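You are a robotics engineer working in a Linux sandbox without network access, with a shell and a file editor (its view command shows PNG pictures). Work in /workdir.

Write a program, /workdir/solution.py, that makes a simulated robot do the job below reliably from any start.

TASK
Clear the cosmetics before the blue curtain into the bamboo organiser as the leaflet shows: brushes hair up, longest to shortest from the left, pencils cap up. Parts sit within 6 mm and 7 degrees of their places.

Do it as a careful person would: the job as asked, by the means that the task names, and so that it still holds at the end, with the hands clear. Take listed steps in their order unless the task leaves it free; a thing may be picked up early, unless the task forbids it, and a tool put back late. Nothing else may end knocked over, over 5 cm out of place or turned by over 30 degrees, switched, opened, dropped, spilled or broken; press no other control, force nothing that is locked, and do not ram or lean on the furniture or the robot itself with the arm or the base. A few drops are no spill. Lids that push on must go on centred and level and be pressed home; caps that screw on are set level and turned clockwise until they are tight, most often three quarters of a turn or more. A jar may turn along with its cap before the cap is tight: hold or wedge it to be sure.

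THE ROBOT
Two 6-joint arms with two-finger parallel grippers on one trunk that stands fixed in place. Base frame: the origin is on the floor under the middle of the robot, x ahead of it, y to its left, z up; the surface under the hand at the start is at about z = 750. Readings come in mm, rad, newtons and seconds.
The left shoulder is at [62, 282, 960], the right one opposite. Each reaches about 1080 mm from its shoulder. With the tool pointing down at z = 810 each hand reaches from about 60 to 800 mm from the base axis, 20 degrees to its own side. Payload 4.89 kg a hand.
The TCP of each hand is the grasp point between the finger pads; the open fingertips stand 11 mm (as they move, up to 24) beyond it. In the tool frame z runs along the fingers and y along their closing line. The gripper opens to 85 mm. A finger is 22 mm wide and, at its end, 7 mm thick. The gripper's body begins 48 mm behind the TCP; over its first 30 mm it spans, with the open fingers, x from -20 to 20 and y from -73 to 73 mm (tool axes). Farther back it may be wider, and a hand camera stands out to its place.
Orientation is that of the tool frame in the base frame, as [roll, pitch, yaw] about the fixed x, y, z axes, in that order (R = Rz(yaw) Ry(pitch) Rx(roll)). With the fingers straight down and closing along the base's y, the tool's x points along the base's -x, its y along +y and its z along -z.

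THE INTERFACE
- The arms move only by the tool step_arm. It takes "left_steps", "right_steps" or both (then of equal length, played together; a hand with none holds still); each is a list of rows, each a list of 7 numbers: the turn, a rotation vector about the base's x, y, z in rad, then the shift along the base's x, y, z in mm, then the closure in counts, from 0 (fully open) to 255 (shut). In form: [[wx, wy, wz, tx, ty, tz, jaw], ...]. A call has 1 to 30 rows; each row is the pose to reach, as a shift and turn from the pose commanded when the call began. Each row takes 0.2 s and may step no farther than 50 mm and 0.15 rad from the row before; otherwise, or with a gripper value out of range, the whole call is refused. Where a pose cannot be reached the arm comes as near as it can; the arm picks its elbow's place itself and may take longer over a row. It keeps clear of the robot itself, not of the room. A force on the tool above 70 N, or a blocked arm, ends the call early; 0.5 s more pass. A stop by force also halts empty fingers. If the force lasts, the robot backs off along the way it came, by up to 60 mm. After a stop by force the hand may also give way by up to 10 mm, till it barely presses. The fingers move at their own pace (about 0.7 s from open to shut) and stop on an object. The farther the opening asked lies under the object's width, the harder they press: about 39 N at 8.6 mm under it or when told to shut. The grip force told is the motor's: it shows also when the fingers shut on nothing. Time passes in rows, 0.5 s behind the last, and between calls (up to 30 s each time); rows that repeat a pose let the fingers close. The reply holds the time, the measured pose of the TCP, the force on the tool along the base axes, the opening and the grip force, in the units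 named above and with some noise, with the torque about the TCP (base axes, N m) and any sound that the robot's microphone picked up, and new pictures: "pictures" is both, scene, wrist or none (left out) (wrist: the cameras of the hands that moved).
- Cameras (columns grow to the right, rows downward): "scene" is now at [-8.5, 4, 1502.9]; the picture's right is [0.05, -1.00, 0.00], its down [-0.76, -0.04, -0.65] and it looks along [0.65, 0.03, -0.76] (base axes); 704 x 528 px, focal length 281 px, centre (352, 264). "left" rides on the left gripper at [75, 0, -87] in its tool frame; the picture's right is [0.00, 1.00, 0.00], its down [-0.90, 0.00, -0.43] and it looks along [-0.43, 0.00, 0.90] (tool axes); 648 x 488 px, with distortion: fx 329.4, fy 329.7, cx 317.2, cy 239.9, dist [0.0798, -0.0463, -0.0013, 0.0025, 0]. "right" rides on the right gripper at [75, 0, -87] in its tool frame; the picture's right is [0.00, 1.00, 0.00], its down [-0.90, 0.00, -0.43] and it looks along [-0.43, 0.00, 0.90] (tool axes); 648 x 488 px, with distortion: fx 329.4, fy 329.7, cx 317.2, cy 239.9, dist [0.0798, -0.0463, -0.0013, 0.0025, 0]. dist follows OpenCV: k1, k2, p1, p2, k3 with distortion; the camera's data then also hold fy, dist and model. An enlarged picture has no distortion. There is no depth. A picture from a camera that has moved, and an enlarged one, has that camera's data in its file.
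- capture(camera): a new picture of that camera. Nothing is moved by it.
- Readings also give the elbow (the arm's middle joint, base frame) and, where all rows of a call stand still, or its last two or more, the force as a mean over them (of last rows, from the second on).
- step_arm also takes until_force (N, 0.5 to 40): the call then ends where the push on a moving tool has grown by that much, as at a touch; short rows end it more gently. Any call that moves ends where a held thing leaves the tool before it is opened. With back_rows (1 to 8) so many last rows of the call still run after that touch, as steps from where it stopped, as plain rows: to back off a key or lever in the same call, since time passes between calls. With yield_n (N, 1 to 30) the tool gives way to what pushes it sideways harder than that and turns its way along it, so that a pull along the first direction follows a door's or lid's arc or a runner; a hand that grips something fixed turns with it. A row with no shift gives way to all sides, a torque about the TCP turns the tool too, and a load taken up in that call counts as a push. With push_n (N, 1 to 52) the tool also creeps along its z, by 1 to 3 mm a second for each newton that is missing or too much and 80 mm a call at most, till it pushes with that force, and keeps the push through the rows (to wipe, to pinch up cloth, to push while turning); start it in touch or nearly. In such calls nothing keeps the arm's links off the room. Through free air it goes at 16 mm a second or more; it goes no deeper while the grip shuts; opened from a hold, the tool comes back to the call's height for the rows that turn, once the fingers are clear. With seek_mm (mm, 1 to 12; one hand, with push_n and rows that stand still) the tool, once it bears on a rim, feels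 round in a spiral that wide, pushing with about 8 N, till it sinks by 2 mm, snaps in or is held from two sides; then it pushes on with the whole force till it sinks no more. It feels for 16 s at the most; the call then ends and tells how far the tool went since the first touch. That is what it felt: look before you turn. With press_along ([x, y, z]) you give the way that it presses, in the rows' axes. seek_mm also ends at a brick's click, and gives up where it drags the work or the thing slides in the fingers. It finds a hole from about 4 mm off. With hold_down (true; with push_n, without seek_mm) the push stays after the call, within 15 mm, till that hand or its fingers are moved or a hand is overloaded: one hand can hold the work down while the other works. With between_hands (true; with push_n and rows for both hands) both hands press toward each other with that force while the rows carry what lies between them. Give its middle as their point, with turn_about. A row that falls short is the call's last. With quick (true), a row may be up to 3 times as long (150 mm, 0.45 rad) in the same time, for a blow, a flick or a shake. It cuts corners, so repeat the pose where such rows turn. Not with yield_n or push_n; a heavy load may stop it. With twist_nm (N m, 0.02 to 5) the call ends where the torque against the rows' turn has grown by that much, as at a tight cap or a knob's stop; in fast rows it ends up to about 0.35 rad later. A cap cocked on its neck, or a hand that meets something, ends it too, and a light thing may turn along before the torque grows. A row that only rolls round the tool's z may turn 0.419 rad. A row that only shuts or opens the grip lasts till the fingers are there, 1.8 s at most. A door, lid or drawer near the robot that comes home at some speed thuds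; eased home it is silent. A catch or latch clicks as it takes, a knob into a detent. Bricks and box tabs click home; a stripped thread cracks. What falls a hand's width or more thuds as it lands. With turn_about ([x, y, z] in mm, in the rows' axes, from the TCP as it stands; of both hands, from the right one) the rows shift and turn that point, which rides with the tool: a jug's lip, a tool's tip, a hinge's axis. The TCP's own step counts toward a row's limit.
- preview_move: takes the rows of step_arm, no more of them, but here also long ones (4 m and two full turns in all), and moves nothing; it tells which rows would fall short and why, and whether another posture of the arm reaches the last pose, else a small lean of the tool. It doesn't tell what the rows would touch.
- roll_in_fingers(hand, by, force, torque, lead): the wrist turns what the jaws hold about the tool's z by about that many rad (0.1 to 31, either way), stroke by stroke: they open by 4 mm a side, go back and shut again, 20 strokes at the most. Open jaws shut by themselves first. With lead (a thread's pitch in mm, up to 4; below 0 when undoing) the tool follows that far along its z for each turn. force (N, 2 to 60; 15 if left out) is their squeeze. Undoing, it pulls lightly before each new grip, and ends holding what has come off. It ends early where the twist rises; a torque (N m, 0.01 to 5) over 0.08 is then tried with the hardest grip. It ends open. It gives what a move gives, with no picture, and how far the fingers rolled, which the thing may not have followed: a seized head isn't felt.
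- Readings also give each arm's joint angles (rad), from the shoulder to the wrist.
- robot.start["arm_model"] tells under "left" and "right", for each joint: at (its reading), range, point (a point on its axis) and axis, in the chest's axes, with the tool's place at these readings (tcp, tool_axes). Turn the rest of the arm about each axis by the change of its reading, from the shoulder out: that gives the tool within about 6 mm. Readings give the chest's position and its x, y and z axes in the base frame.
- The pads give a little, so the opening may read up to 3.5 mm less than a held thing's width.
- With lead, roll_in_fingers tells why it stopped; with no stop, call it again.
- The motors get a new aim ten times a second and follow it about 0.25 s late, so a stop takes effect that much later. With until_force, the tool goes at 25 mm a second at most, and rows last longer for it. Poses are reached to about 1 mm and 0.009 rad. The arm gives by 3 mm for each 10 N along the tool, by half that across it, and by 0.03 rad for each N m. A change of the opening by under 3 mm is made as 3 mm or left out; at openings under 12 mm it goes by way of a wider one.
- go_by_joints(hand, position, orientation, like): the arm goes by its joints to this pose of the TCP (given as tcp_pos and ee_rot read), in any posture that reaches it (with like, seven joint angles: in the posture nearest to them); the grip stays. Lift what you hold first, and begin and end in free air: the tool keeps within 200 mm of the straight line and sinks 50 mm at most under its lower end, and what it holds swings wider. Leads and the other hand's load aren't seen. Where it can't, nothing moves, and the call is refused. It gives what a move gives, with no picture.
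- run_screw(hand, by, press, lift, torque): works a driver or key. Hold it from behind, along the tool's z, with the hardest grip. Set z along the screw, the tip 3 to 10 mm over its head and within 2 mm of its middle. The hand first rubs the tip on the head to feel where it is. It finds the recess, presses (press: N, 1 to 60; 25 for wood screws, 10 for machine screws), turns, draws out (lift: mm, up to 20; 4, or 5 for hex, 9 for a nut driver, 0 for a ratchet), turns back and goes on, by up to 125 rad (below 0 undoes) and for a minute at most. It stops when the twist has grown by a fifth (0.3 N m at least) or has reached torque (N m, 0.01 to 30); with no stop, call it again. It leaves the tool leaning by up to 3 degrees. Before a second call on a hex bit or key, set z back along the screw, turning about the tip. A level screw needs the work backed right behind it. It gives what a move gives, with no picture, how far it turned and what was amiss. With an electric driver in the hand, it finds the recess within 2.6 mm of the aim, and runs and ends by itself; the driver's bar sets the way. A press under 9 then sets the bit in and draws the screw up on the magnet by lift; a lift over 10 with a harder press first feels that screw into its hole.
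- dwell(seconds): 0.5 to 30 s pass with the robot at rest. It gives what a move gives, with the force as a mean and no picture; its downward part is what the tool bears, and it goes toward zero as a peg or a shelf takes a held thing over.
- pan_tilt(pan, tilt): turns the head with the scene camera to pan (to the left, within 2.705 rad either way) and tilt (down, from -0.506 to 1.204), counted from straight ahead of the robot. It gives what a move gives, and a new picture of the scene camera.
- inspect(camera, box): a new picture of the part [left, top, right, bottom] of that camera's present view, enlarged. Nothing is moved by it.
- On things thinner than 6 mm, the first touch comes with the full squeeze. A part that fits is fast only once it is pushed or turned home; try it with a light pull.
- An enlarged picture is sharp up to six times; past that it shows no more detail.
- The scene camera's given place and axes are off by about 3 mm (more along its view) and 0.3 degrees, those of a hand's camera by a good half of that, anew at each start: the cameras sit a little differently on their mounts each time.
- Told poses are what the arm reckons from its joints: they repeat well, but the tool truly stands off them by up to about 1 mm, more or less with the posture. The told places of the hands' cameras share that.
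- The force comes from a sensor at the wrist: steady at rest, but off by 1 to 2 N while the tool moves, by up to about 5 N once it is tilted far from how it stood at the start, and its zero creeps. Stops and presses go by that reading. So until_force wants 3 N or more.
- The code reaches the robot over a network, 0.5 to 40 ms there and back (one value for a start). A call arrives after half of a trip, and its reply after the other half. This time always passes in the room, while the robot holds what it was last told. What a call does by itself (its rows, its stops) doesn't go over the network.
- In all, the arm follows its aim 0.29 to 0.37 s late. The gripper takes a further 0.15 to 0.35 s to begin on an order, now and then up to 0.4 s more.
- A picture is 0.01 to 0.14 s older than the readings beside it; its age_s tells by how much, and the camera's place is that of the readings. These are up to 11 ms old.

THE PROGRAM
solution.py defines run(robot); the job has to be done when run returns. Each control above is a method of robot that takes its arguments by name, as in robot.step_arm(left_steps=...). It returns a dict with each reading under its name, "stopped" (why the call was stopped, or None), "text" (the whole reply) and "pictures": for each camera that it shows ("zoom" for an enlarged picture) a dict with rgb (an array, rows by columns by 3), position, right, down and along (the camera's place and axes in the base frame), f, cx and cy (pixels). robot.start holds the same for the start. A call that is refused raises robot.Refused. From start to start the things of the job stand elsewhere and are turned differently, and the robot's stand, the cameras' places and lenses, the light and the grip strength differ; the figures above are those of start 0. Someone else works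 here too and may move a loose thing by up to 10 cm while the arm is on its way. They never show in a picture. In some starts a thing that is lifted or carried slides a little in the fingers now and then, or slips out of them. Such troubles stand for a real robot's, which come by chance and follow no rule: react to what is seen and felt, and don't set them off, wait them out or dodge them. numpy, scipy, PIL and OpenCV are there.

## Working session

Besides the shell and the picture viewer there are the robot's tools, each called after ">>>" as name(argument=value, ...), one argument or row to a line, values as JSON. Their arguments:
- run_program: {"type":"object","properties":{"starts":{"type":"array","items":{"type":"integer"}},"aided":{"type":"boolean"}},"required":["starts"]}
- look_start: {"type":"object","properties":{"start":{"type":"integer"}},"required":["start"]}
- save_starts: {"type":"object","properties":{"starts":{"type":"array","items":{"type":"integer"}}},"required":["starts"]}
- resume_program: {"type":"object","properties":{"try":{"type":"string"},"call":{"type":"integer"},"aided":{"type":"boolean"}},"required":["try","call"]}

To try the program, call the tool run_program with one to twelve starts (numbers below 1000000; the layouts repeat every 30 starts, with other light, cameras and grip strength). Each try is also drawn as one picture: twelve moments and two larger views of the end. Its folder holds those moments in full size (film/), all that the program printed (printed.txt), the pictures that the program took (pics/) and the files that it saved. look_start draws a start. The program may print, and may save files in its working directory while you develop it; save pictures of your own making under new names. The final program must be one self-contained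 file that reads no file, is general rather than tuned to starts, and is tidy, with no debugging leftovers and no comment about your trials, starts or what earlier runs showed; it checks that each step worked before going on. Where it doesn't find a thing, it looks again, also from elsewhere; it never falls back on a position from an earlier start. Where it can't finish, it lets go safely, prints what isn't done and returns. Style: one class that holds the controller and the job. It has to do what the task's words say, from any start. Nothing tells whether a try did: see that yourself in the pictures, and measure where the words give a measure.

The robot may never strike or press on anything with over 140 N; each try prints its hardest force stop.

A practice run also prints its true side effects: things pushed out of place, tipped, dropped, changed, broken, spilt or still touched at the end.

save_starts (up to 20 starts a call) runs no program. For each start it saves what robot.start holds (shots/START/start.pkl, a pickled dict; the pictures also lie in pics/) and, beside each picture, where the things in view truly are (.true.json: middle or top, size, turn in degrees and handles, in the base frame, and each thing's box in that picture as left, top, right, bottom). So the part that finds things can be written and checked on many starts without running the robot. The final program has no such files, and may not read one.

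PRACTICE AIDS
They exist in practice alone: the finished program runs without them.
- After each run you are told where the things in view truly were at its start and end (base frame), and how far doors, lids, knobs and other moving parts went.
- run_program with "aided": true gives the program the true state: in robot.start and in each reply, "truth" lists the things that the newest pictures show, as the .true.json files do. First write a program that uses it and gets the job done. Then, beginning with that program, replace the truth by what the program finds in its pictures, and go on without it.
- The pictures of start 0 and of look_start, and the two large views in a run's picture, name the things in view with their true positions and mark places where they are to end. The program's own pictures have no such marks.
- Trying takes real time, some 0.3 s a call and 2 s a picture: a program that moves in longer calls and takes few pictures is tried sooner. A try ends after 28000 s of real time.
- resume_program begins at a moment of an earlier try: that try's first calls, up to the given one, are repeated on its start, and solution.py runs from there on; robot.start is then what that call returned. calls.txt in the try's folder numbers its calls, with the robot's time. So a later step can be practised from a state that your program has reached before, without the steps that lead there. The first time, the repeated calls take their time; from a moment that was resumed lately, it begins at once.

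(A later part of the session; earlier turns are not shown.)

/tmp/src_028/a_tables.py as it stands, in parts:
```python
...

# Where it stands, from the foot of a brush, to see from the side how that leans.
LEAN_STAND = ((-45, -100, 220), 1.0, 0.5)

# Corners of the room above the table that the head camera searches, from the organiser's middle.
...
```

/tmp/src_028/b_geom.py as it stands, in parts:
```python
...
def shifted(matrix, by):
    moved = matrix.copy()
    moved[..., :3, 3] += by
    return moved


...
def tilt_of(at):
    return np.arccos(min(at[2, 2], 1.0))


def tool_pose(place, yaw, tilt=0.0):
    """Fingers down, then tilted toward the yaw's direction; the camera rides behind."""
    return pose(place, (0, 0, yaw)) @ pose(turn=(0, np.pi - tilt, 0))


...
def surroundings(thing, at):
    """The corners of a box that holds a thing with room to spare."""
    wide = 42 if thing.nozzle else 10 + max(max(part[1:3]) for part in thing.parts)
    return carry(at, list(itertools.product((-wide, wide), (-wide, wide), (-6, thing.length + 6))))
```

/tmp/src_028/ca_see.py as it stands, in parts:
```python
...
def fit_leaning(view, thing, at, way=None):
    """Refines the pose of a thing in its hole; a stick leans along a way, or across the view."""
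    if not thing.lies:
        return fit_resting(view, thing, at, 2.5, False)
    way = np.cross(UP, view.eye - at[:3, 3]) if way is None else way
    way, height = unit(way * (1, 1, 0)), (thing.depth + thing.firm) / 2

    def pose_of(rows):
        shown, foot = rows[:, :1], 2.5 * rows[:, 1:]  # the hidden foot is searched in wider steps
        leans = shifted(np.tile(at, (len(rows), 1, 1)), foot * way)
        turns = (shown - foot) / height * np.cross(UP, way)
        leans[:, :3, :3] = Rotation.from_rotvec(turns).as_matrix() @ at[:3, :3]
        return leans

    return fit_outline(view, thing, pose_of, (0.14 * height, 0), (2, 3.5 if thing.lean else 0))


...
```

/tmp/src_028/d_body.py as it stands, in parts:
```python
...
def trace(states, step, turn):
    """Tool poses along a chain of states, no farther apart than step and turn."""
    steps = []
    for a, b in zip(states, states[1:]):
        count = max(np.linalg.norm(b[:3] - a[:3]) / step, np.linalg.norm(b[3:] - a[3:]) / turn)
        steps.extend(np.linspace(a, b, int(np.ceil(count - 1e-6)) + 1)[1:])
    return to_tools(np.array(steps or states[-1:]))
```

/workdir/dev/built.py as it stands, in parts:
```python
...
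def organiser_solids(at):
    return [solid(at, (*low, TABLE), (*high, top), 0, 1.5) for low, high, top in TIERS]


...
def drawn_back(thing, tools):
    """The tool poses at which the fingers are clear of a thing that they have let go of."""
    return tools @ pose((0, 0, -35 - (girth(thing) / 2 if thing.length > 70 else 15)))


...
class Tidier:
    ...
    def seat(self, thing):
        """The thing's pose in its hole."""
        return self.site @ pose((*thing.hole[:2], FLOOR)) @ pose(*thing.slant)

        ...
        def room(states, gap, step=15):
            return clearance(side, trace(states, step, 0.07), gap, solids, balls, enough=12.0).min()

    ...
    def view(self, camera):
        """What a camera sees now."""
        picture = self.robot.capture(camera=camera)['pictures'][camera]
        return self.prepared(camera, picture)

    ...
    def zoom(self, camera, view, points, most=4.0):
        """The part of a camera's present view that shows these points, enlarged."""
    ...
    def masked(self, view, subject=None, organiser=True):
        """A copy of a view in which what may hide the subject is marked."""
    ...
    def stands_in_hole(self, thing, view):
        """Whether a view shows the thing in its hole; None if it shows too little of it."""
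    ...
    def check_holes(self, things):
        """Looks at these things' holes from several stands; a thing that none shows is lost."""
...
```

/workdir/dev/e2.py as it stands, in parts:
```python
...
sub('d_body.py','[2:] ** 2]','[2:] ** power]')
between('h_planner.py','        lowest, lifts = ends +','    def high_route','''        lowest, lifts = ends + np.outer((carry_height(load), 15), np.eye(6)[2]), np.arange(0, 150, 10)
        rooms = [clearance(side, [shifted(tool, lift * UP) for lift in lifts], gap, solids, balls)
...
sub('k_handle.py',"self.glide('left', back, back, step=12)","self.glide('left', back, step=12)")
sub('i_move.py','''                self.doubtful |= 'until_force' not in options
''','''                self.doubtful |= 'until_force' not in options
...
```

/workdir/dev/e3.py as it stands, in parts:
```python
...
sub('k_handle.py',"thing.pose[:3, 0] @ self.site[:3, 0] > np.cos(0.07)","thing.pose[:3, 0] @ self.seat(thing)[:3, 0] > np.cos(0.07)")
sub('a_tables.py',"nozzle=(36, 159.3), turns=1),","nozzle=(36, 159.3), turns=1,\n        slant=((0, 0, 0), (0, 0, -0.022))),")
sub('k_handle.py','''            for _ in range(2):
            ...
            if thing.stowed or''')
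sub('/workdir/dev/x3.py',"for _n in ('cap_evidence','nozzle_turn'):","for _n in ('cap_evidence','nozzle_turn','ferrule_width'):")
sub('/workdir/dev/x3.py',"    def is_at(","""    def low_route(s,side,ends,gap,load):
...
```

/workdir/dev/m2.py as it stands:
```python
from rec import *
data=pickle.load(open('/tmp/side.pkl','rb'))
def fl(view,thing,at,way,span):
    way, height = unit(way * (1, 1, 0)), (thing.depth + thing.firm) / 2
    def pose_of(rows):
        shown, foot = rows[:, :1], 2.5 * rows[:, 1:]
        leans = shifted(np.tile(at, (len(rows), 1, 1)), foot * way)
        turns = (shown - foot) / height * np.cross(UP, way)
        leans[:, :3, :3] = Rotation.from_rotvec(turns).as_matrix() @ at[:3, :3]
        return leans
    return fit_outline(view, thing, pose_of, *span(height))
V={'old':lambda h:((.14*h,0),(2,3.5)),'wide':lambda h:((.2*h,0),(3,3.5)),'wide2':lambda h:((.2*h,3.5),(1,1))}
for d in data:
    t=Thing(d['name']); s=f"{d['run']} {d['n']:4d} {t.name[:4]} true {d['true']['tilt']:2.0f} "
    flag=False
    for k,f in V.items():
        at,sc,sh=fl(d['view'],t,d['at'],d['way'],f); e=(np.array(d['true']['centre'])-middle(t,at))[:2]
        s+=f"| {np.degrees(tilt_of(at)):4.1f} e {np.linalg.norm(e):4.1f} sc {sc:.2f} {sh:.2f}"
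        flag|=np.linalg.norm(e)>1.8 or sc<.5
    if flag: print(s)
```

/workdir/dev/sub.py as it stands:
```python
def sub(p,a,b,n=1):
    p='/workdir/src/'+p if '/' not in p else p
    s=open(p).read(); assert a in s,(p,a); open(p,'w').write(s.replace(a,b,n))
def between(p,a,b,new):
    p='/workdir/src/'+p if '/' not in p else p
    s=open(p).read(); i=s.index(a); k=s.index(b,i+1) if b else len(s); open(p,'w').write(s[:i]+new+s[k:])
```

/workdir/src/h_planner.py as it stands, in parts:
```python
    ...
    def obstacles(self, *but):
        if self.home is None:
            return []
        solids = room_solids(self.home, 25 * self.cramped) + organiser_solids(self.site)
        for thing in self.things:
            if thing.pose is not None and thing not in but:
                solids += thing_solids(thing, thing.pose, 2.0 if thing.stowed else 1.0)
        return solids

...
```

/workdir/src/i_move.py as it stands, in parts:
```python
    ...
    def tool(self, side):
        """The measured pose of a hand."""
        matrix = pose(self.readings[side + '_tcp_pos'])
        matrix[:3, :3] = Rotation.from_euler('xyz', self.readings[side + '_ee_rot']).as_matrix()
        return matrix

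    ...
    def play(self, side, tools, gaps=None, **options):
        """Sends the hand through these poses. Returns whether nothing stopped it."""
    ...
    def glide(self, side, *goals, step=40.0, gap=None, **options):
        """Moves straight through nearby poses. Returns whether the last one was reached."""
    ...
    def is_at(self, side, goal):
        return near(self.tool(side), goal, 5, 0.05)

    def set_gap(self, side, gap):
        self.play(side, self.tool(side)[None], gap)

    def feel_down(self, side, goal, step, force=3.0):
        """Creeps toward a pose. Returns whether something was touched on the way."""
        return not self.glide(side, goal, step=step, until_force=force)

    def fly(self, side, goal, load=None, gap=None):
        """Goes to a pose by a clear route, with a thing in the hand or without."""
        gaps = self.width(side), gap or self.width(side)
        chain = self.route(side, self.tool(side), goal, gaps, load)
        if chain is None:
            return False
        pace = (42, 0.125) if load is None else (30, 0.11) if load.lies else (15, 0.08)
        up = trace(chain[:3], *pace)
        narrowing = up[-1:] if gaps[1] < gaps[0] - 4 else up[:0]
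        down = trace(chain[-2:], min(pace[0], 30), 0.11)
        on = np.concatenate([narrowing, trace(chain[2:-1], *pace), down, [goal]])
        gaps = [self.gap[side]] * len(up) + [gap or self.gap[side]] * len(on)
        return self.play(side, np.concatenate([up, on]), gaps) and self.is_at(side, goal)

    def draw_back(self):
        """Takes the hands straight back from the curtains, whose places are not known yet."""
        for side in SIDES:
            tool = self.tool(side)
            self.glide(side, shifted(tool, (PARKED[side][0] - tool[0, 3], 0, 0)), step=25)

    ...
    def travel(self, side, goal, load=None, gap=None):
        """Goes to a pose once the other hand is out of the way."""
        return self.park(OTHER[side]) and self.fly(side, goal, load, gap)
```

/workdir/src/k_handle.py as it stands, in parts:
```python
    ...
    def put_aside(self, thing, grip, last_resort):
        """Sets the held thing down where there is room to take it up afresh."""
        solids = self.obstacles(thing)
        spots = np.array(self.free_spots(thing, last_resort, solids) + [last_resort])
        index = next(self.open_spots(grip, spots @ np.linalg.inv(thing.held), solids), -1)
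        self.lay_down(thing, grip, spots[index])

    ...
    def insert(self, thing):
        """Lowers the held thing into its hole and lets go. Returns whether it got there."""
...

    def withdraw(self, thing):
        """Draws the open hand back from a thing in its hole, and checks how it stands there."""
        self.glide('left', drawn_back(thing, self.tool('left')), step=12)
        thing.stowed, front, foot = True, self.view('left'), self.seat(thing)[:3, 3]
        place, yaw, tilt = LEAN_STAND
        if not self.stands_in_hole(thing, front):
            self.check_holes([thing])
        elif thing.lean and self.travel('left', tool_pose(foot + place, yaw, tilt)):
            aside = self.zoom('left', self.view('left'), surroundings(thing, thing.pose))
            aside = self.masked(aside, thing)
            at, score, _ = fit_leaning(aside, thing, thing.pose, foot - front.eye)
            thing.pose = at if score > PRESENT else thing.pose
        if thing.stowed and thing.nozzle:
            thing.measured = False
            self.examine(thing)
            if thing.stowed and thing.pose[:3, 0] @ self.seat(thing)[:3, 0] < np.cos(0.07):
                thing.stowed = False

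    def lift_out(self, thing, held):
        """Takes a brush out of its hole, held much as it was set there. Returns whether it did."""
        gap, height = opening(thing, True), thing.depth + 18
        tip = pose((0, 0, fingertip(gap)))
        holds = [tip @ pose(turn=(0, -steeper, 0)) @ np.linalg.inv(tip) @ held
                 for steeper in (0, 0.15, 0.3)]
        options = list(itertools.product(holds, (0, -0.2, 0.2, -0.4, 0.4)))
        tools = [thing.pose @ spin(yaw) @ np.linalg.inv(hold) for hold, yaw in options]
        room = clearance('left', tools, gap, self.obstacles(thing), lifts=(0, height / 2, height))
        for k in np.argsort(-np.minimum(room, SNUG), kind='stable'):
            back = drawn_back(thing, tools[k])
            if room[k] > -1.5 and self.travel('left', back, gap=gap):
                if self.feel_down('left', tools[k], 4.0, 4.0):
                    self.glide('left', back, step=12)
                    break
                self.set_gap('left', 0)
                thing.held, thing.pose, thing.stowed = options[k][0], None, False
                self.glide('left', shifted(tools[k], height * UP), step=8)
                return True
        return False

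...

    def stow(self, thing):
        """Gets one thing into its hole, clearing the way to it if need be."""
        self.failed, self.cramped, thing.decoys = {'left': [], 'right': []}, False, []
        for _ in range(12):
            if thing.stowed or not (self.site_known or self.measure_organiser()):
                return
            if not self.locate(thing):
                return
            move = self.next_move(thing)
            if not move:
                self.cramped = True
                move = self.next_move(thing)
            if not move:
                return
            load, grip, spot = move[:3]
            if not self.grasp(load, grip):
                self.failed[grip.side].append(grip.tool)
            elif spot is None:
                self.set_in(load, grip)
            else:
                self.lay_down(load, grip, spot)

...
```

View /workdir/pics/a.png

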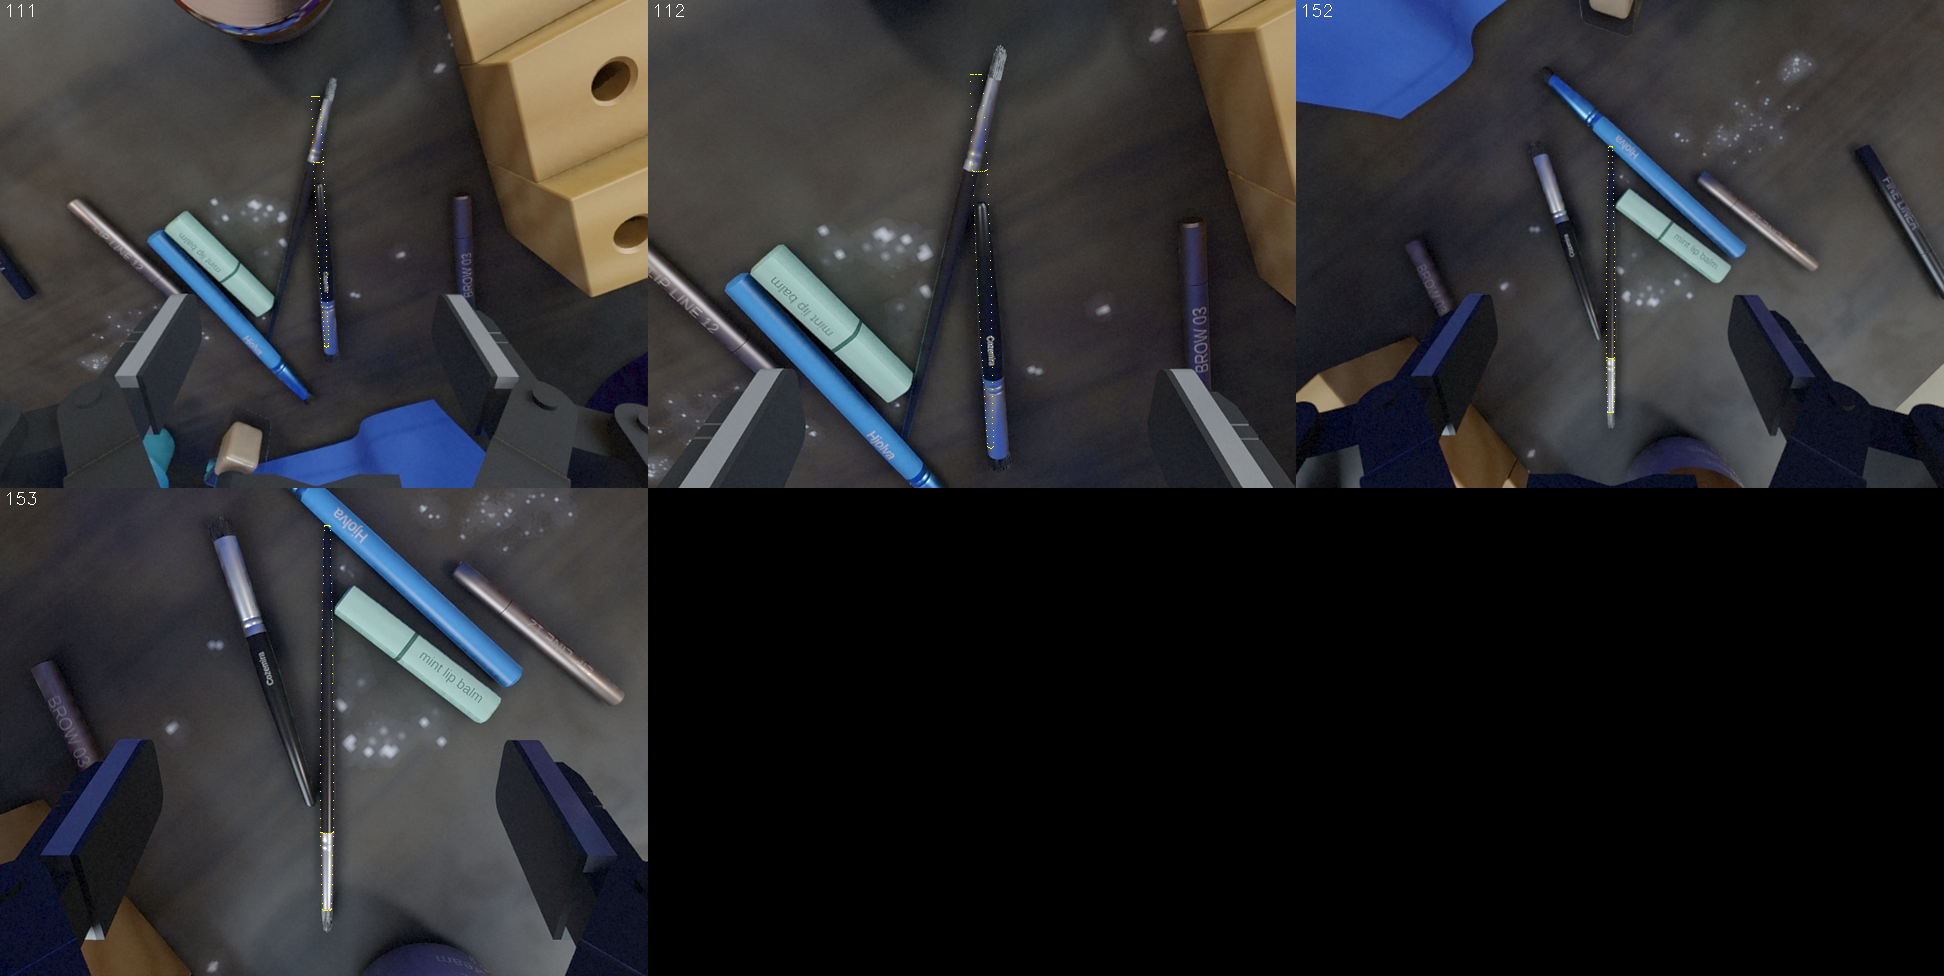

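```bash
cd /workdir; cat dev/sub.py; cp -r src /tmp/src_029; python3 - <<'EOF'
import sys; sys.path.append('/workdir/dev')
from sub import *
sub('a_tables.py' if False else '/workdir/src/a_tables.py', """# Where it stands, from the foot of a brush, to see from the side how that leans.
LEAN_STAND = ((-45, -100, 220), 1.0, 0.5)
""", """# Where it stands, from the foot of a brush, to see from the side how that leans.
LEAN_STANDS = (((-45, -100, 220), 1.0, 0.5), ((-45, 100, 220), -1.0, 0.5))
""")
EOF
grep -n LEAN_STAND src/*.py; sed -n '/^def hide(/,/^def section/p' src/ca_see.py;  sed -n '/^def outline/,/^def edge_scores/p' src/ca_see.py
```

```text
def sub(p,a,b,n=1):
    p='/workdir/src/'+p if '/' not in p else p
    s=open(p).read(); assert a in s,(p,a); open(p,'w').write(s.replace(a,b,n))
def between(p,a,b,new):
    p='/workdir/src/'+p if '/' not in p else p
    s=open(p).read(); i=s.index(a); k=s.index(b,i+1) if b else len(s); open(p,'w').write(s[:i]+new+s[k:])
src/a_tables.py:50:LEAN_STANDS = (((-45, -100, 220), 1.0, 0.5), ((-45, 100, 220), -1.0, 0.5))
src/k_handle.py:157:        place, yaw, tilt = LEAN_STAND
def hide(view, points):
    """Marks the part of the picture that something with these corners covers."""
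    if ((points - view.eye) @ view.axes[:, 2] > 5).any():
        pixels = np.clip(project(view, points), -4000, 4000).astype(np.int32)
        hull = cv2.convexHull(pixels)
        cv2.fillConvexPoly(view.free, hull, 0)
        cv2.polylines(view.free, [hull], True, 0, 3)


def hide_thing(view, thing, at):
    hide(view, carry(at, thing.mesh[0][:, ::4].reshape(-1, 3)))


def hide_organiser(view, site):
    for low, high, top in TIERS:
        hide(view, carry(site, list(itertools.product(*zip((*low, TABLE), (*high, top))))))


def hide_hand(view, tool, gap):
    balls = placed_balls(tool[None], hand_balls(gap))[0]
    depths = (balls[:, :3] - view.eye) @ view.axes[:, 2]
    for pixel, depth, radius in zip(project(view, balls[:, :3]), depths, balls[:, 3]):
        if depth > 45:
            size = int(view.fx * radius / depth) + 2
            cv2.circle(view.free, (int(pixel[0]), int(pixel[1])), size, 0, -1)


def section(thing, radius):
def outline(thing, eye):
    """The edges that a thing shows to an eye in its own frame: middles and vectors."""
    rings, lines = thing.mesh
    onward = np.roll(rings, -1, 1)
    normals = np.cross(onward[:-1] - rings[1:], onward[1:] - rings[:-1])
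    faces = (normals * (eye - rings[1:])).sum(-1) > 0
    across = (faces[1:] != faces[:-1]) | (faces[1:] & lines[:, None])
    pieces = [np.stack([rings[1:-1], onward[1:-1]], 2)[across][::2 if thing.lies else 1]]
    for k, j in zip(*np.nonzero(faces != np.roll(faces, 1, 1))):
        count = int(np.linalg.norm(rings[k + 1, j] - rings[k, j]) / 4) + 2
        line = np.linspace(rings[k, j], rings[k + 1, j], count)
        pieces.append(np.stack([line[:-1], line[1:]], 1))
    pieces = np.concatenate(pieces)
    points = pieces.mean(1)
    lowest = thing.depth if thing.stowed else -1
    seen = (points[:, 2] > lowest) & (points[:, 2] < thing.firm + 0.1)
    for ring in rings[1:-1]:
        share = (ring[0, 2] - points[:, 2]) / (eye[2] - points[:, 2] + 1e-6)
        crossing = points[:, :2] + share[:, None] * (eye[:2] - points[:, :2])
        inner = np.linalg.norm(ring[:, :2], axis=1).min()
        seen &= (share < 1e-3) | (share > 1) | (np.linalg.norm(crossing, axis=1) > inner - 0.3)
    return points[seen], (pieces[:, 1] - pieces[:, 0])[seen]


def edge_scores(view, thing, poses):
```

```bash
cd /workdir/dev; export OMP_NUM_THREADS=1 OPENBLAS_NUM_THREADS=1; sed -i 's/t=Thing(d\[.name.\]); s=/t=Thing(d["name"]); t.stowed=True; s=/; s/or sc<.5/or sc<.55/' m2.py; sed -i 's/LEAN_STAND$/LEAN_STANDS[0]/' ../src/k_handle.py; python3 m2.py
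```

```text
024_start125  274 lip  true  2 |  1.7 e  2.1 sc 0.74 0.87|  1.7 e  2.1 sc 0.74 0.87|  1.7 e  2.1 sc 0.74 0.87
024_start136  238 lip  true  4 |  6.8 e  2.4 sc 0.79 0.80|  6.8 e  2.4 sc 0.79 0.80|  6.8 e  2.4 sc 0.79 0.80
024_start139  247 lip  true  2 |  1.2 e  2.1 sc 0.73 0.83|  1.2 e  2.1 sc 0.73 0.83|  1.2 e  2.1 sc 0.73 0.83
025_start152  100 powd true  8 |  9.5 e  5.0 sc 0.54 0.81|  9.5 e  5.0 sc 0.54 0.81|  9.5 e  5.0 sc 0.54 0.81
025_start159   93 powd true  8 |  8.9 e  0.6 sc 0.54 0.74|  8.9 e  0.6 sc 0.54 0.74|  8.9 e  0.6 sc 0.54 0.74
028_start199   96 powd true  5 |  4.8 e  2.5 sc 0.65 0.88|  4.8 e  2.5 sc 0.65 0.88|  4.8 e  2.5 sc 0.65 0.88
028_start199  134 eyel true  4 |  3.7 e  1.9 sc 0.82 0.68|  3.7 e  1.9 sc 0.82 0.68|  3.7 e  1.9 sc 0.82 0.68
028_start201   97 powd true  2 |  2.2 e  1.8 sc 0.63 0.97|  2.2 e  1.8 sc 0.63 0.97|  2.2 e  1.8 sc 0.63 0.97
028_start201  120 eyel true  2 |  2.9 e  1.8 sc 0.78 0.80|  2.9 e  1.8 sc 0.78 0.80|  2.9 e  1.8 sc 0.78 0.80
029_start213  102 powd true  1 |  1.5 e  2.0 sc 0.67 0.83|  1.5 e  2.0 sc 0.67 0.83|  1.5 e  2.0 sc 0.67 0.83
029_start213  124 eyel true  2 |  2.5 e  2.3 sc 0.80 0.79|  2.5 e  2.3 sc 0.80 0.79|  2.5 e  2.3 sc 0.80 0.79
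029_start235   79 powd true  3 |  3.3 e  2.0 sc 0.68 0.99|  3.3 e  2.0 sc 0.68 0.99|  3.3 e  2.0 sc 0.68 0.99
029_start235  117 eyel true  2 |  2.5 e  1.8 sc 0.78 0.80|  2.5 e  1.8 sc 0.78 0.80|  2.5 e  1.8 sc 0.78 0.80
029_start237  107 powd true  8 |  5.3 e  9.7 sc 0.26 0.84|  8.5 e  6.1 sc 0.54 0.79|  8.5 e  6.1 sc 0.54 0.79
029_start239  114 powd true  9 |  7.4 e 10.4 sc 0.31 0.77| 10.1 e  4.7 sc 0.56 0.80| 10.1 e  4.7 sc 0.56 0.80
```

```bash
cd /workdir; python3 - <<'EOF'
import sys; sys.path.append('/workdir/dev')
from sub import *
sub('ca_see.py',"(0.14 * height, 0), (2, 3.5 if thing.lean else 0))","(0.2 * height, 0), (3, 3.5 if thing.lean else 0))")
between('k_handle.py',"    def withdraw(self, thing):","        if thing.stowed and thing.nozzle:",'''    def measure_lean(self, thing, way):
        """Looks from the side how far a brush in its hole leans along a way."""
        for place, yaw, tilt in LEAN_STANDS:
            if self.travel('left', tool_pose(self.seat(thing)[:3, 3] + place, yaw, tilt), gap=85):
                aside = self.zoom('left', self.view('left'), surroundings(thing, thing.pose))
                at, score, _ = fit_leaning(self.masked(aside, thing), thing, thing.pose, way)
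                if score > PRESENT + 0.1:
                    thing.pose = at
                    return

    def withdraw(self, thing):
        """Draws the open hand back from a thing in its hole, and checks how it stands there."""
        self.glide('left', drawn_back(thing, self.tool('left')), step=12)
        if thing.lean:  # a slack brush takes a moment to come to rest
            self.readings.update(self.robot.dwell(seconds=3))
        thing.stowed, front = True, self.view('left')
        if not self.stands_in_hole(thing, front):
            self.check_holes([thing])
        elif thing.lean:
            self.measure_lean(thing, self.seat(thing)[:3, 3] - front.eye)
''')
between('k_handle.py',"    def lift_out(self, thing, held):","        gap, height =",'''    def lift_out(self, thing, held):
        """Takes a brush out of its hole, held much as before. Returns whether the hand got to it."""
''')
between('k_handle.py',"            back = drawn_back(thing, tools[k])\n","    def stow(",'''            if room[k] > -1.5 and self.travel('left', drawn_back(thing, tools[k]), gap=gap):
                if not self.feel_down('left', tools[k], 4.0, 4.0):
                    self.set_gap('left', 0)
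                    thing.held, thing.pose, thing.stowed = options[k][0], None, False
                    self.glide('left', shifted(tools[k], height * UP), step=8)
                return True
        return False

    def set_in(self, thing, grip):
        """Sets the held thing into its hole, and a brush anew while it comes to lean too far."""
        origin = grip.tool @ thing.held
        for leniency in 1.0, 1.1, 1.2, 1.3, 1.3, 1.4, 1.5, np.inf:
            if thing.held is not None:
                held = thing.held
                if not self.insert(thing):
                    return self.put_aside(thing, grip, origin)
            self.withdraw(thing)
            leans = thing.stowed and thing.lean and tilt_of(thing.pose) > leniency * thing.lean
            if not (leans and self.lift_out(thing, held)):
                return

''')
between('i_move.py',"        down = trace(chain[-2:]","    def draw_back",'''        on = np.concatenate([narrowing, trace(chain[2:-1], *pace)])
        if load is None:
            on = np.concatenate([on, trace(chain[-2:], 30, 0.11), [goal]])
        gaps = [self.gap[side]] * len(up) + [gap or self.gap[side]] * len(on)
        if not self.play(side, np.concatenate([up, on]), gaps):
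            return False
        return self.is_at(side, goal) if load is None else self.sink(side, goal)

    def sink(self, side, goal):
        """Feels a loaded hand's way down to a pose, and goes back up if it meets something."""
        start = self.tool(side)
        if self.feel_down(side, goal, 5.0, 6.0):
            self.glide(side, start, step=10)
            self.site_known = False
            return False
        return True

''')
EOF
awk 'length>100' src/*.py; sed -n '/^def trace/,/^def [a-z_]*(.*/p' src/d_body.py src/b_geom.py | head -40; sed -n '/^def safest_way/,/^$/p' src/d_body.py; sed -n '/^def overhead/,/^def safest/p' src/d_body.py
```

```text
        """Takes a brush out of its hole, held much as before. Returns whether the hand got to it."""
def trace(states, step, turn):
    """Tool poses along a chain of states, no farther apart than step and turn."""
    steps = []
    for a, b in zip(states, states[1:]):
        count = max(np.linalg.norm(b[:3] - a[:3]) / step, np.linalg.norm(b[3:] - a[3:]) / turn)
        steps.extend(np.linspace(a, b, int(np.ceil(count - 1e-6)) + 1)[1:])
    return to_tools(np.array(steps or states[-1:]))


# ---------------------------------------------------------------- geometry

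def unit(v):
def safest_way(ends, lifts, power, risk_of):
    """The chain of states along which the risk adds up least, between two ends lifted so far.

def overhead(side, state, height):
    """A state at another height, drawn in toward the shoulder as far as the arm needs."""
    states = np.tile(state, (8, 1))
    states[:, :2] += 20 * np.arange(8)[:, None] * unit(shoulder(side)[:2] - state[:2])
    states[:, 2] = height
    return states[arm_balls(side, to_tools(states))[1].argmax()]


def crossings(side, ends, tilts):
    """Yields chains of states between two ends: straight, drawn back, and eased to these tilts."""
    tilts = [np.pi] + [tilt for tilt in tilts if tilt < max(abs(end[4]) for end in ends)]
    for tilt, back, share in itertools.product(tilts, (0, 35, 75), (0.5, 0, 1)):
        eased = np.array(ends)
        eased[:, :2] += back * unit(OPEN_AIR - eased[:, :2])
        eased[:, 4] = eased[:, 4].clip(-tilt, tilt)
        first, last = (overhead(side, state, state[2]) for state in eased)
        via = np.r_[(first + last)[:3] / 2 - (back, 0, 0), (first + share * (last - first))[3:]]
        yield [ends[0], first, via, last, ends[1]]


def safest_way(ends, lifts, power, risk_of):
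```

```bash
cd /workdir; python3 - <<'EOF'
import sys; sys.path.append('/workdir/dev')
from sub import *
sub('k_handle.py','"""Takes a brush out of its hole, held much as before. Returns whether the hand got to it."""','"""Takes a brush out of its hole, held much as before. Returns whether it got to try."""')
sub('h_planner.py',"""+ organiser_solids(self.site)
        for thing""","""+ organiser_solids(self.site)
        if not self.site_known:  # it may have been pushed toward the loose things
            solids += organiser_solids(shifted(self.site, (0, -100, 0)))
        for thing""")
EOF
awk 'length>100' src/*.py; dev/build.sh dev/x3.py
```

```text
(no output)
```

>>> run_program(
  starts=[237,239,152,240,241,242],
  aided=true,
)

```text
start 237: the program ran to its end; ended at 951 s after 518 calls; force stops 0; side effects: none; picture: runs/031_start237/film.png
truly, at the start (base frame, mm): bamboo organiser middle [512.0, 415.0, 783.0], turned -90.0 degrees; face cream jar middle [645.0, -20.0, 770.0], turned -70.0 degrees; cleansing balm jar middle [648.0, -94.0, 767.0], turned -90.0 degrees; face powder jar middle [626.0, -166.0, 769.0], turned -100.0 degrees; foundation bottle middle [699.0, -17.0, 777.0], turned -93.0 degrees; toner bottle middle [682.0, -315.0, 827.0], turned 116.0 degrees; lotion pump bottle middle [451.0, -315.0, 822.0], turned -174.0 degrees; lip balm middle [475.0, 95.0, 757.0], turned -167.0 degrees; eyeliner pen middle [455.0, -125.0, 754.0], turned -24.0 degrees; eyebrow pencil middle [582.0, 212.0, 755.0], turned 58.0 degrees; lip liner middle [510.0, 41.0, 754.0], turned 180.0 degrees; powder brush middle [549.0, -68.0, 757.0], turned 101.0 degrees; eyeliner brush middle [554.0, 133.0, 753.0], turned -37.0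 degrees; eyebrow brush middle [599.0, 69.0, 756.0], turned -85.0 degrees; blush brush middle [619.0, -204.0, 757.0], turned 180.0 degrees; lip brush middle [568.0, -271.0, 753.0], turned 144.0 degrees
truly, at the end (base frame, mm): bamboo organiser middle [512.0, 415.0, 783.0], turned -90.0 degrees; face cream jar middle [462.0, 537.0, 776.0], turned -100.0 degrees; cleansing balm jar middle [462.0, 446.0, 773.0], turned -89.0 degrees; face powder jar middle [462.0, 360.0, 775.0], turned -60.0 degrees; foundation bottle middle [461.0, 283.0, 783.0], turned -90.0 degrees; toner bottle middle [565.0, 550.0, 833.0], turned -174.0 degrees; lotion pump bottle middle [565.0, 479.0, 828.0], turned -91.0 degrees; lip balm middle [537.0, 410.0, 792.0], turned -180.0 degrees; eyeliner pen middle [538.0, 360.0, 806.0], turned -151.0 degrees; eyebrow pencil middle [537.0, 300.0, 795.0], turned -160.0 degrees; lip liner middle [538.0, 278.0, 798.0], turned -150.0 degrees; powder brush middle [593.0, 421.0, 847.0], turned -170.0 degrees; eyeliner brush middle [590.0, 393.0, 842.0], turned -171.0 degrees; eyebrow brush middle [589.0, 357.0, 841.0], turned -171.0 degrees; blush brush middle [588.0, 325.0, 837.0], turned -140.0 degrees; lip brush middle [588.0, 292.0, 831.0], turned -150.0 degrees
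All is in the organiser.
t 951 calls 518 noroute@12; noroute@515; noroute@515

start 239: the program ran to its end; ended at 1200 s after 652 calls; force stops 0; side effects: none; picture: runs/031_start239/film.png
truly, at the start (base frame, mm): bamboo organiser middle [612.0, 315.0, 783.0], turned -90.0 degrees; face cream jar middle [757.0, -136.0, 770.0], turned -71.0 degrees; cleansing balm jar middle [757.0, -210.0, 767.0], turned -91.0 degrees; face powder jar middle [577.0, -412.0, 769.0], turned -100.0 degrees; foundation bottle middle [742.0, -68.0, 777.0], turned -84.0 degrees; toner bottle middle [785.0, -473.0, 827.0], turned -34.0 degrees; lotion pump bottle middle [781.0, -389.0, 822.0], turned -90.0 degrees; lip balm middle [649.0, -15.0, 757.0], turned -174.0 degrees; eyeliner pen middle [579.0, -163.0, 754.0], turned -52.0 degrees; eyebrow pencil middle [682.0, 112.0, 755.0], turned 58.0 degrees; lip liner middle [621.0, -60.0, 754.0], turned -173.0 degrees; powder brush middle [671.0, -156.0, 757.0], turned 117.0 degrees; eyeliner brush middle [654.0, 33.0, 753.0], turned -37.0 degrees; eyebrow brush middle [699.0, -31.0, 756.0], turned -85.0 degrees; blush brush middle [727.0, -327.0, 757.0], turned 165.0 degrees; lip brush middle [616.0, -308.0, 753.0], turned 152.0 degrees
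truly, at the end (base frame, mm): bamboo organiser middle [612.0, 315.0, 783.0], turned -90.0 degrees; face cream jar middle [561.0, 437.0, 776.0], turned -1.0 degrees; cleansing balm jar middle [561.0, 343.0, 773.0], turned -59.0 degrees; face powder jar middle [561.0, 257.0, 775.0], turned -30.0 degrees; foundation bottle middle [562.0, 182.0, 783.0], turned -90.0 degrees; toner bottle middle [665.0, 449.0, 833.0], turned 17.0 degrees; lotion pump bottle middle [665.0, 378.0, 828.0], turned -87.0 degrees; lip balm middle [638.0, 309.0, 792.0], turned 167.0 degrees; eyeliner pen middle [639.0, 258.0, 806.0], turned 180.0 degrees; powder brush middle [694.0, 321.0, 847.0], turned -180.0 degrees; eyeliner brush middle [692.0, 287.0, 842.0], turned -170.0 degrees; eyebrow brush middle [689.0, 256.0, 841.0], turned 178.0 degrees; blush brush middle [689.0, 225.0, 837.0], turned -150.0 degrees; lip brush middle [687.0, 192.0, 831.0], turned -150.0 degrees; eyeshadow brush middle [691.0, 163.0, 821.0], turned -172.0 degrees; toner cap middle [665.0, 449.0, 909.0], turned 17.0 degrees
truly, parts that move: pencil drawer slides from 0 (shut) to 190 (open) mm: 68 at the start, 68 to 68 on the way, 68 at the end; lotion pump slides from 0 (shut) to 9 (open) mm: -0 at the start, -0 to -0 on the way, -0 at the end
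All is in the organiser.
t 1200 calls 652 insert blush brush failed@209; insert face powder jar failed@600; lose face powder jar@601

start 152: the program ran to its end; ended at 1350 s after 697 calls; force stops 0; side effects: none; picture: runs/031_start152/film.png
truly, at the start (base frame, mm): bamboo organiser middle [712.0, 265.0, 783.0], turned -90.0 degrees; face cream jar middle [635.0, 5.0, 770.0], turned 2.0 degrees; cleansing balm jar middle [848.0, -243.0, 767.0], turned -90.0 degrees; face powder jar middle [826.0, -316.0, 769.0], turned -100.0 degrees; foundation bottle middle [886.0, -140.0, 777.0], turned 129.0 degrees; toner bottle middle [728.0, -468.0, 827.0], turned -78.0 degrees; lotion pump bottle middle [881.0, -470.0, 822.0], turned 85.0 degrees; lip balm middle [749.0, -65.0, 757.0], turned -174.0 degrees; eyeliner pen middle [655.0, -225.0, 754.0], turned -56.0 degrees; eyebrow pencil middle [802.0, 63.0, 755.0], turned 64.0 degrees; lip liner middle [721.0, -110.0, 754.0], turned -173.0 degrees; powder brush middle [747.0, -200.0, 757.0], turned 122.0 degrees; eyeliner brush middle [754.0, -17.0, 753.0], turned -37.0 degrees; eyebrow brush middle [799.0, -81.0, 756.0], turned -85.0 degrees; blush brush middle [831.0, -378.0, 757.0], turned 160.0 degrees; lip brush middle [706.0, -362.0, 753.0], turned 141.0 degrees
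truly, at the end (base frame, mm): bamboo organiser middle [712.0, 265.0, 783.0], turned -90.0 degrees; face cream jar middle [661.0, 386.0, 776.0], turned 12.0 degrees; cleansing balm jar middle [662.0, 295.0, 773.0], turned -47.0 degrees; face powder jar middle [662.0, 209.0, 775.0], turned -60.0 degrees; foundation bottle middle [662.0, 132.0, 783.0], turned 90.0 degrees; toner bottle middle [765.0, 400.0, 833.0], turned -27.0 degrees; lotion pump bottle middle [763.0, 329.0, 828.0], turned -92.0 degrees; lip balm middle [738.0, 259.0, 792.0], turned 180.0 degrees; eyeliner pen middle [737.0, 210.0, 806.0], turned -179.0 degrees; powder brush middle [793.0, 270.0, 847.0], turned 180.0 degrees; eyeliner brush middle [792.0, 238.0, 842.0], turned -171.0 degrees; eyebrow brush middle [789.0, 207.0, 841.0], turned -170.0 degrees; blush brush middle [789.0, 177.0, 837.0], turned -150.0 degrees; lip brush middle [792.0, 144.0, 831.0], turned -150.0 degrees; eyeshadow brush middle [788.0, 112.0, 821.0], turned -170.0 degrees; face cream jar lid middle [661.0, 386.0, 799.0], turned 12.0 degrees
truly, parts that move: pencil drawer slides from 0 (shut) to 190 (open) mm: 68 at the start, 68 to 68 on the way, 68 at the end; lotion pump slides from 0 (shut) to 9 (open) mm: -0 at the start, -0 to -0 on the way, -0 at the end
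All is in the organiser.
t 1350 calls 697 grasp face powder jar failed@610; grasp face powder jar failed@620

start 240: the program ran to its end; ended at 989 s after 538 calls; force stops 0; side effects: none; picture: runs/031_start240/film.png
truly, at the start (base frame, mm): bamboo organiser middle [562.0, 365.0, 783.0], turned -90.0 degrees; face cream jar middle [696.0, -70.0, 770.0], turned -70.0 degrees; cleansing balm jar middle [698.0, -144.0, 767.0], turned -90.0 degrees; face powder jar middle [676.0, -216.0, 769.0], turned -100.0 degrees; foundation bottle middle [692.0, -18.0, 777.0], turned -84.0 degrees; toner bottle middle [516.0, -398.0, 827.0], turned 160.0 degrees; lotion pump bottle middle [722.0, -418.0, 822.0], turned 101.0 degrees; lip balm middle [599.0, 35.0, 757.0], turned -174.0 degrees; eyeliner pen middle [518.0, -132.0, 754.0], turned -31.0 degrees; eyebrow pencil middle [634.0, 165.0, 755.0], turned 65.0 degrees; lip liner middle [527.0, -12.0, 754.0], turned 178.0 degrees; powder brush middle [601.0, -117.0, 757.0], turned 91.0 degrees; eyeliner brush middle [604.0, 83.0, 753.0], turned -37.0 degrees; eyebrow brush middle [649.0, 19.0, 756.0], turned -85.0 degrees; blush brush middle [665.0, -321.0, 757.0], turned 165.0 degrees; lip brush middle [595.0, -267.0, 753.0], turned 153.0 degrees
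truly, at the end (base frame, mm): bamboo organiser middle [562.0, 365.0, 783.0], turned -90.0 degrees; face cream jar middle [512.0, 487.0, 776.0], turned -10.0 degrees; cleansing balm jar middle [513.0, 395.0, 773.0], turned -90.0 degrees; face powder jar middle [513.0, 308.0, 775.0], turned -60.0 degrees; foundation bottle middle [512.0, 233.0, 783.0], turned -90.0 degrees; toner bottle middle [615.0, 499.0, 833.0], turned -129.0 degrees; lotion pump bottle middle [615.0, 429.0, 828.0], turned -91.0 degrees; lip balm middle [589.0, 360.0, 792.0], turned -180.0 degrees; eyeliner pen middle [589.0, 310.0, 806.0], turned 180.0 degrees; powder brush middle [644.0, 370.0, 847.0], turned 180.0 degrees; eyeliner brush middle [642.0, 340.0, 842.0], turned -170.0 degrees; eyebrow brush middle [640.0, 307.0, 841.0], turned 179.0 degrees; blush brush middle [640.0, 276.0, 837.0], turned -140.0 degrees; lip brush middle [636.0, 243.0, 831.0], turned -150.0 degrees; eyeshadow brush middle [641.0, 214.0, 821.0], turned 180.0 degrees; toner cap middle [615.0, 499.0, 909.0], turned -129.0 degrees
All is in the organiser.
t 989 calls 538

start 241: the program ran to its end; ended at 1055 s after 574 calls; force stops 0; side effects: none; picture: runs/031_start241/film.png
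truly, at the start (base frame, mm): bamboo organiser middle [662.0, 315.0, 783.0], turned -90.0 degrees; face cream jar middle [799.0, -134.0, 770.0], turned -60.0 degrees; cleansing balm jar middle [574.0, -22.0, 767.0], turned -168.0 degrees; face powder jar middle [776.0, -266.0, 769.0], turned -100.0 degrees; foundation bottle middle [792.0, -68.0, 777.0], turned -84.0 degrees; toner bottle middle [839.0, -497.0, 827.0], turned 159.0 degrees; lotion pump bottle middle [693.0, -409.0, 822.0], turned -4.0 degrees; lip balm middle [822.0, 112.0, 757.0], turned -147.0 degrees; eyeliner pen middle [677.0, -213.0, 754.0], turned -47.0 degrees; eyebrow pencil middle [732.0, 112.0, 755.0], turned 58.0 degrees; lip liner middle [671.0, -60.0, 754.0], turned -173.0 degrees; powder brush middle [718.0, -151.0, 757.0], turned 120.0 degrees; eyeliner brush middle [704.0, 33.0, 753.0], turned -37.0 degrees; eyebrow brush middle [749.0, -31.0, 756.0], turned -85.0 degrees; blush brush middle [781.0, -329.0, 757.0], turned 160.0 degrees; lip brush middle [644.0, -305.0, 753.0], turned 160.0 degrees
truly, at the end (base frame, mm): bamboo organiser middle [662.0, 315.0, 783.0], turned -90.0 degrees; face cream jar middle [611.0, 436.0, 776.0], turned -10.0 degrees; cleansing balm jar middle [611.0, 344.0, 773.0], turned -137.0 degrees; face powder jar middle [613.0, 258.0, 775.0], turned -51.0 degrees; foundation bottle middle [613.0, 182.0, 783.0], turned -90.0 degrees; toner bottle middle [713.0, 449.0, 833.0], turned -131.0 degrees; lotion pump bottle middle [715.0, 379.0, 828.0], turned -89.0 degrees; lip balm middle [688.0, 310.0, 792.0], turned 180.0 degrees; eyeliner pen middle [688.0, 259.0, 806.0], turned 180.0 degrees; powder brush middle [744.0, 320.0, 847.0], turned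 -180.0 degrees; eyeliner brush middle [742.0, 288.0, 842.0], turned -170.0 degrees; eyebrow brush middle [740.0, 256.0, 841.0], turned -180.0 degrees; blush brush middle [739.0, 226.0, 837.0], turned -140.0 degrees; lip brush middle [740.0, 195.0, 831.0], turned -150.0 degrees; eyeshadow brush middle [741.0, 163.0, 821.0], turned -180.0 degrees; toner cap middle [713.0, 449.0, 909.0], turned -131.0 degrees
All is in the organiser.
t 1055 calls 574

start 242: the program ran to its end; ended at 1405 s after 745 calls; force stops 0; side effects: none; picture: runs/031_start242/film.png
truly, at the start (base frame, mm): bamboo organiser middle [712.0, 265.0, 783.0], turned -90.0 degrees; face cream jar middle [635.0, 5.0, 770.0], turned 2.0 degrees; cleansing balm jar middle [848.0, -244.0, 767.0], turned -90.0 degrees; face powder jar middle [826.0, -316.0, 769.0], turned -100.0 degrees; foundation bottle middle [886.0, -140.0, 777.0], turned 129.0 degrees; toner bottle middle [728.0, -468.0, 827.0], turned -78.0 degrees; lotion pump bottle middle [881.0, -470.0, 822.0], turned 84.0 degrees; lip balm middle [749.0, -65.0, 757.0], turned -174.0 degrees; eyeliner pen middle [655.0, -226.0, 754.0], turned -56.0 degrees; eyebrow pencil middle [802.0, 63.0, 755.0], turned 64.0 degrees; lip liner middle [721.0, -110.0, 754.0], turned -173.0 degrees; powder brush middle [747.0, -200.0, 757.0], turned 122.0 degrees; eyeliner brush middle [754.0, -17.0, 753.0], turned -37.0 degrees; eyebrow brush middle [799.0, -81.0, 756.0], turned -85.0 degrees; blush brush middle [831.0, -379.0, 757.0], turned 160.0 degrees; lip brush middle [706.0, -362.0, 753.0], turned 141.0 degrees
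truly, at the end (base frame, mm): bamboo organiser middle [712.0, 265.0, 783.0], turned -90.0 degrees; face cream jar middle [660.0, 386.0, 776.0], turned 12.0 degrees; cleansing balm jar middle [662.0, 294.0, 773.0], turned -119.0 degrees; face powder jar middle [662.0, 207.0, 775.0], turned -139.0 degrees; foundation bottle middle [663.0, 132.0, 783.0], turned 90.0 degrees; toner bottle middle [764.0, 400.0, 833.0], turned -28.0 degrees; lotion pump bottle middle [763.0, 329.0, 828.0], turned -91.0 degrees; lip balm middle [736.0, 260.0, 792.0], turned -180.0 degrees; eyeliner pen middle [737.0, 211.0, 806.0], turned -179.0 degrees; powder brush middle [793.0, 270.0, 847.0], turned 180.0 degrees; eyeliner brush middle [793.0, 236.0, 842.0], turned -170.0 degrees; eyebrow brush middle [788.0, 207.0, 841.0], turned -170.0 degrees; blush brush middle [787.0, 175.0, 837.0], turned -150.0 degrees; lip brush middle [792.0, 143.0, 831.0], turned -150.0 degrees; eyeshadow brush middle [791.0, 113.0, 821.0], turned -169.0 degrees; face cream jar lid middle [660.0, 386.0, 799.0], turned 12.0 degrees
truly, parts that move: pencil drawer slides from 0 (shut) to 190 (open) mm: 68 at the start, 68 to 68 on the way, 68 at the end; lotion pump slides from 0 (shut) to 9 (open) mm: -0 at the start, -0 to -0 on the way, -0 at the end
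All is in the organiser.
t 1405 calls 745 grasp face powder jar failed@657; grasp face powder jar failed@667
```

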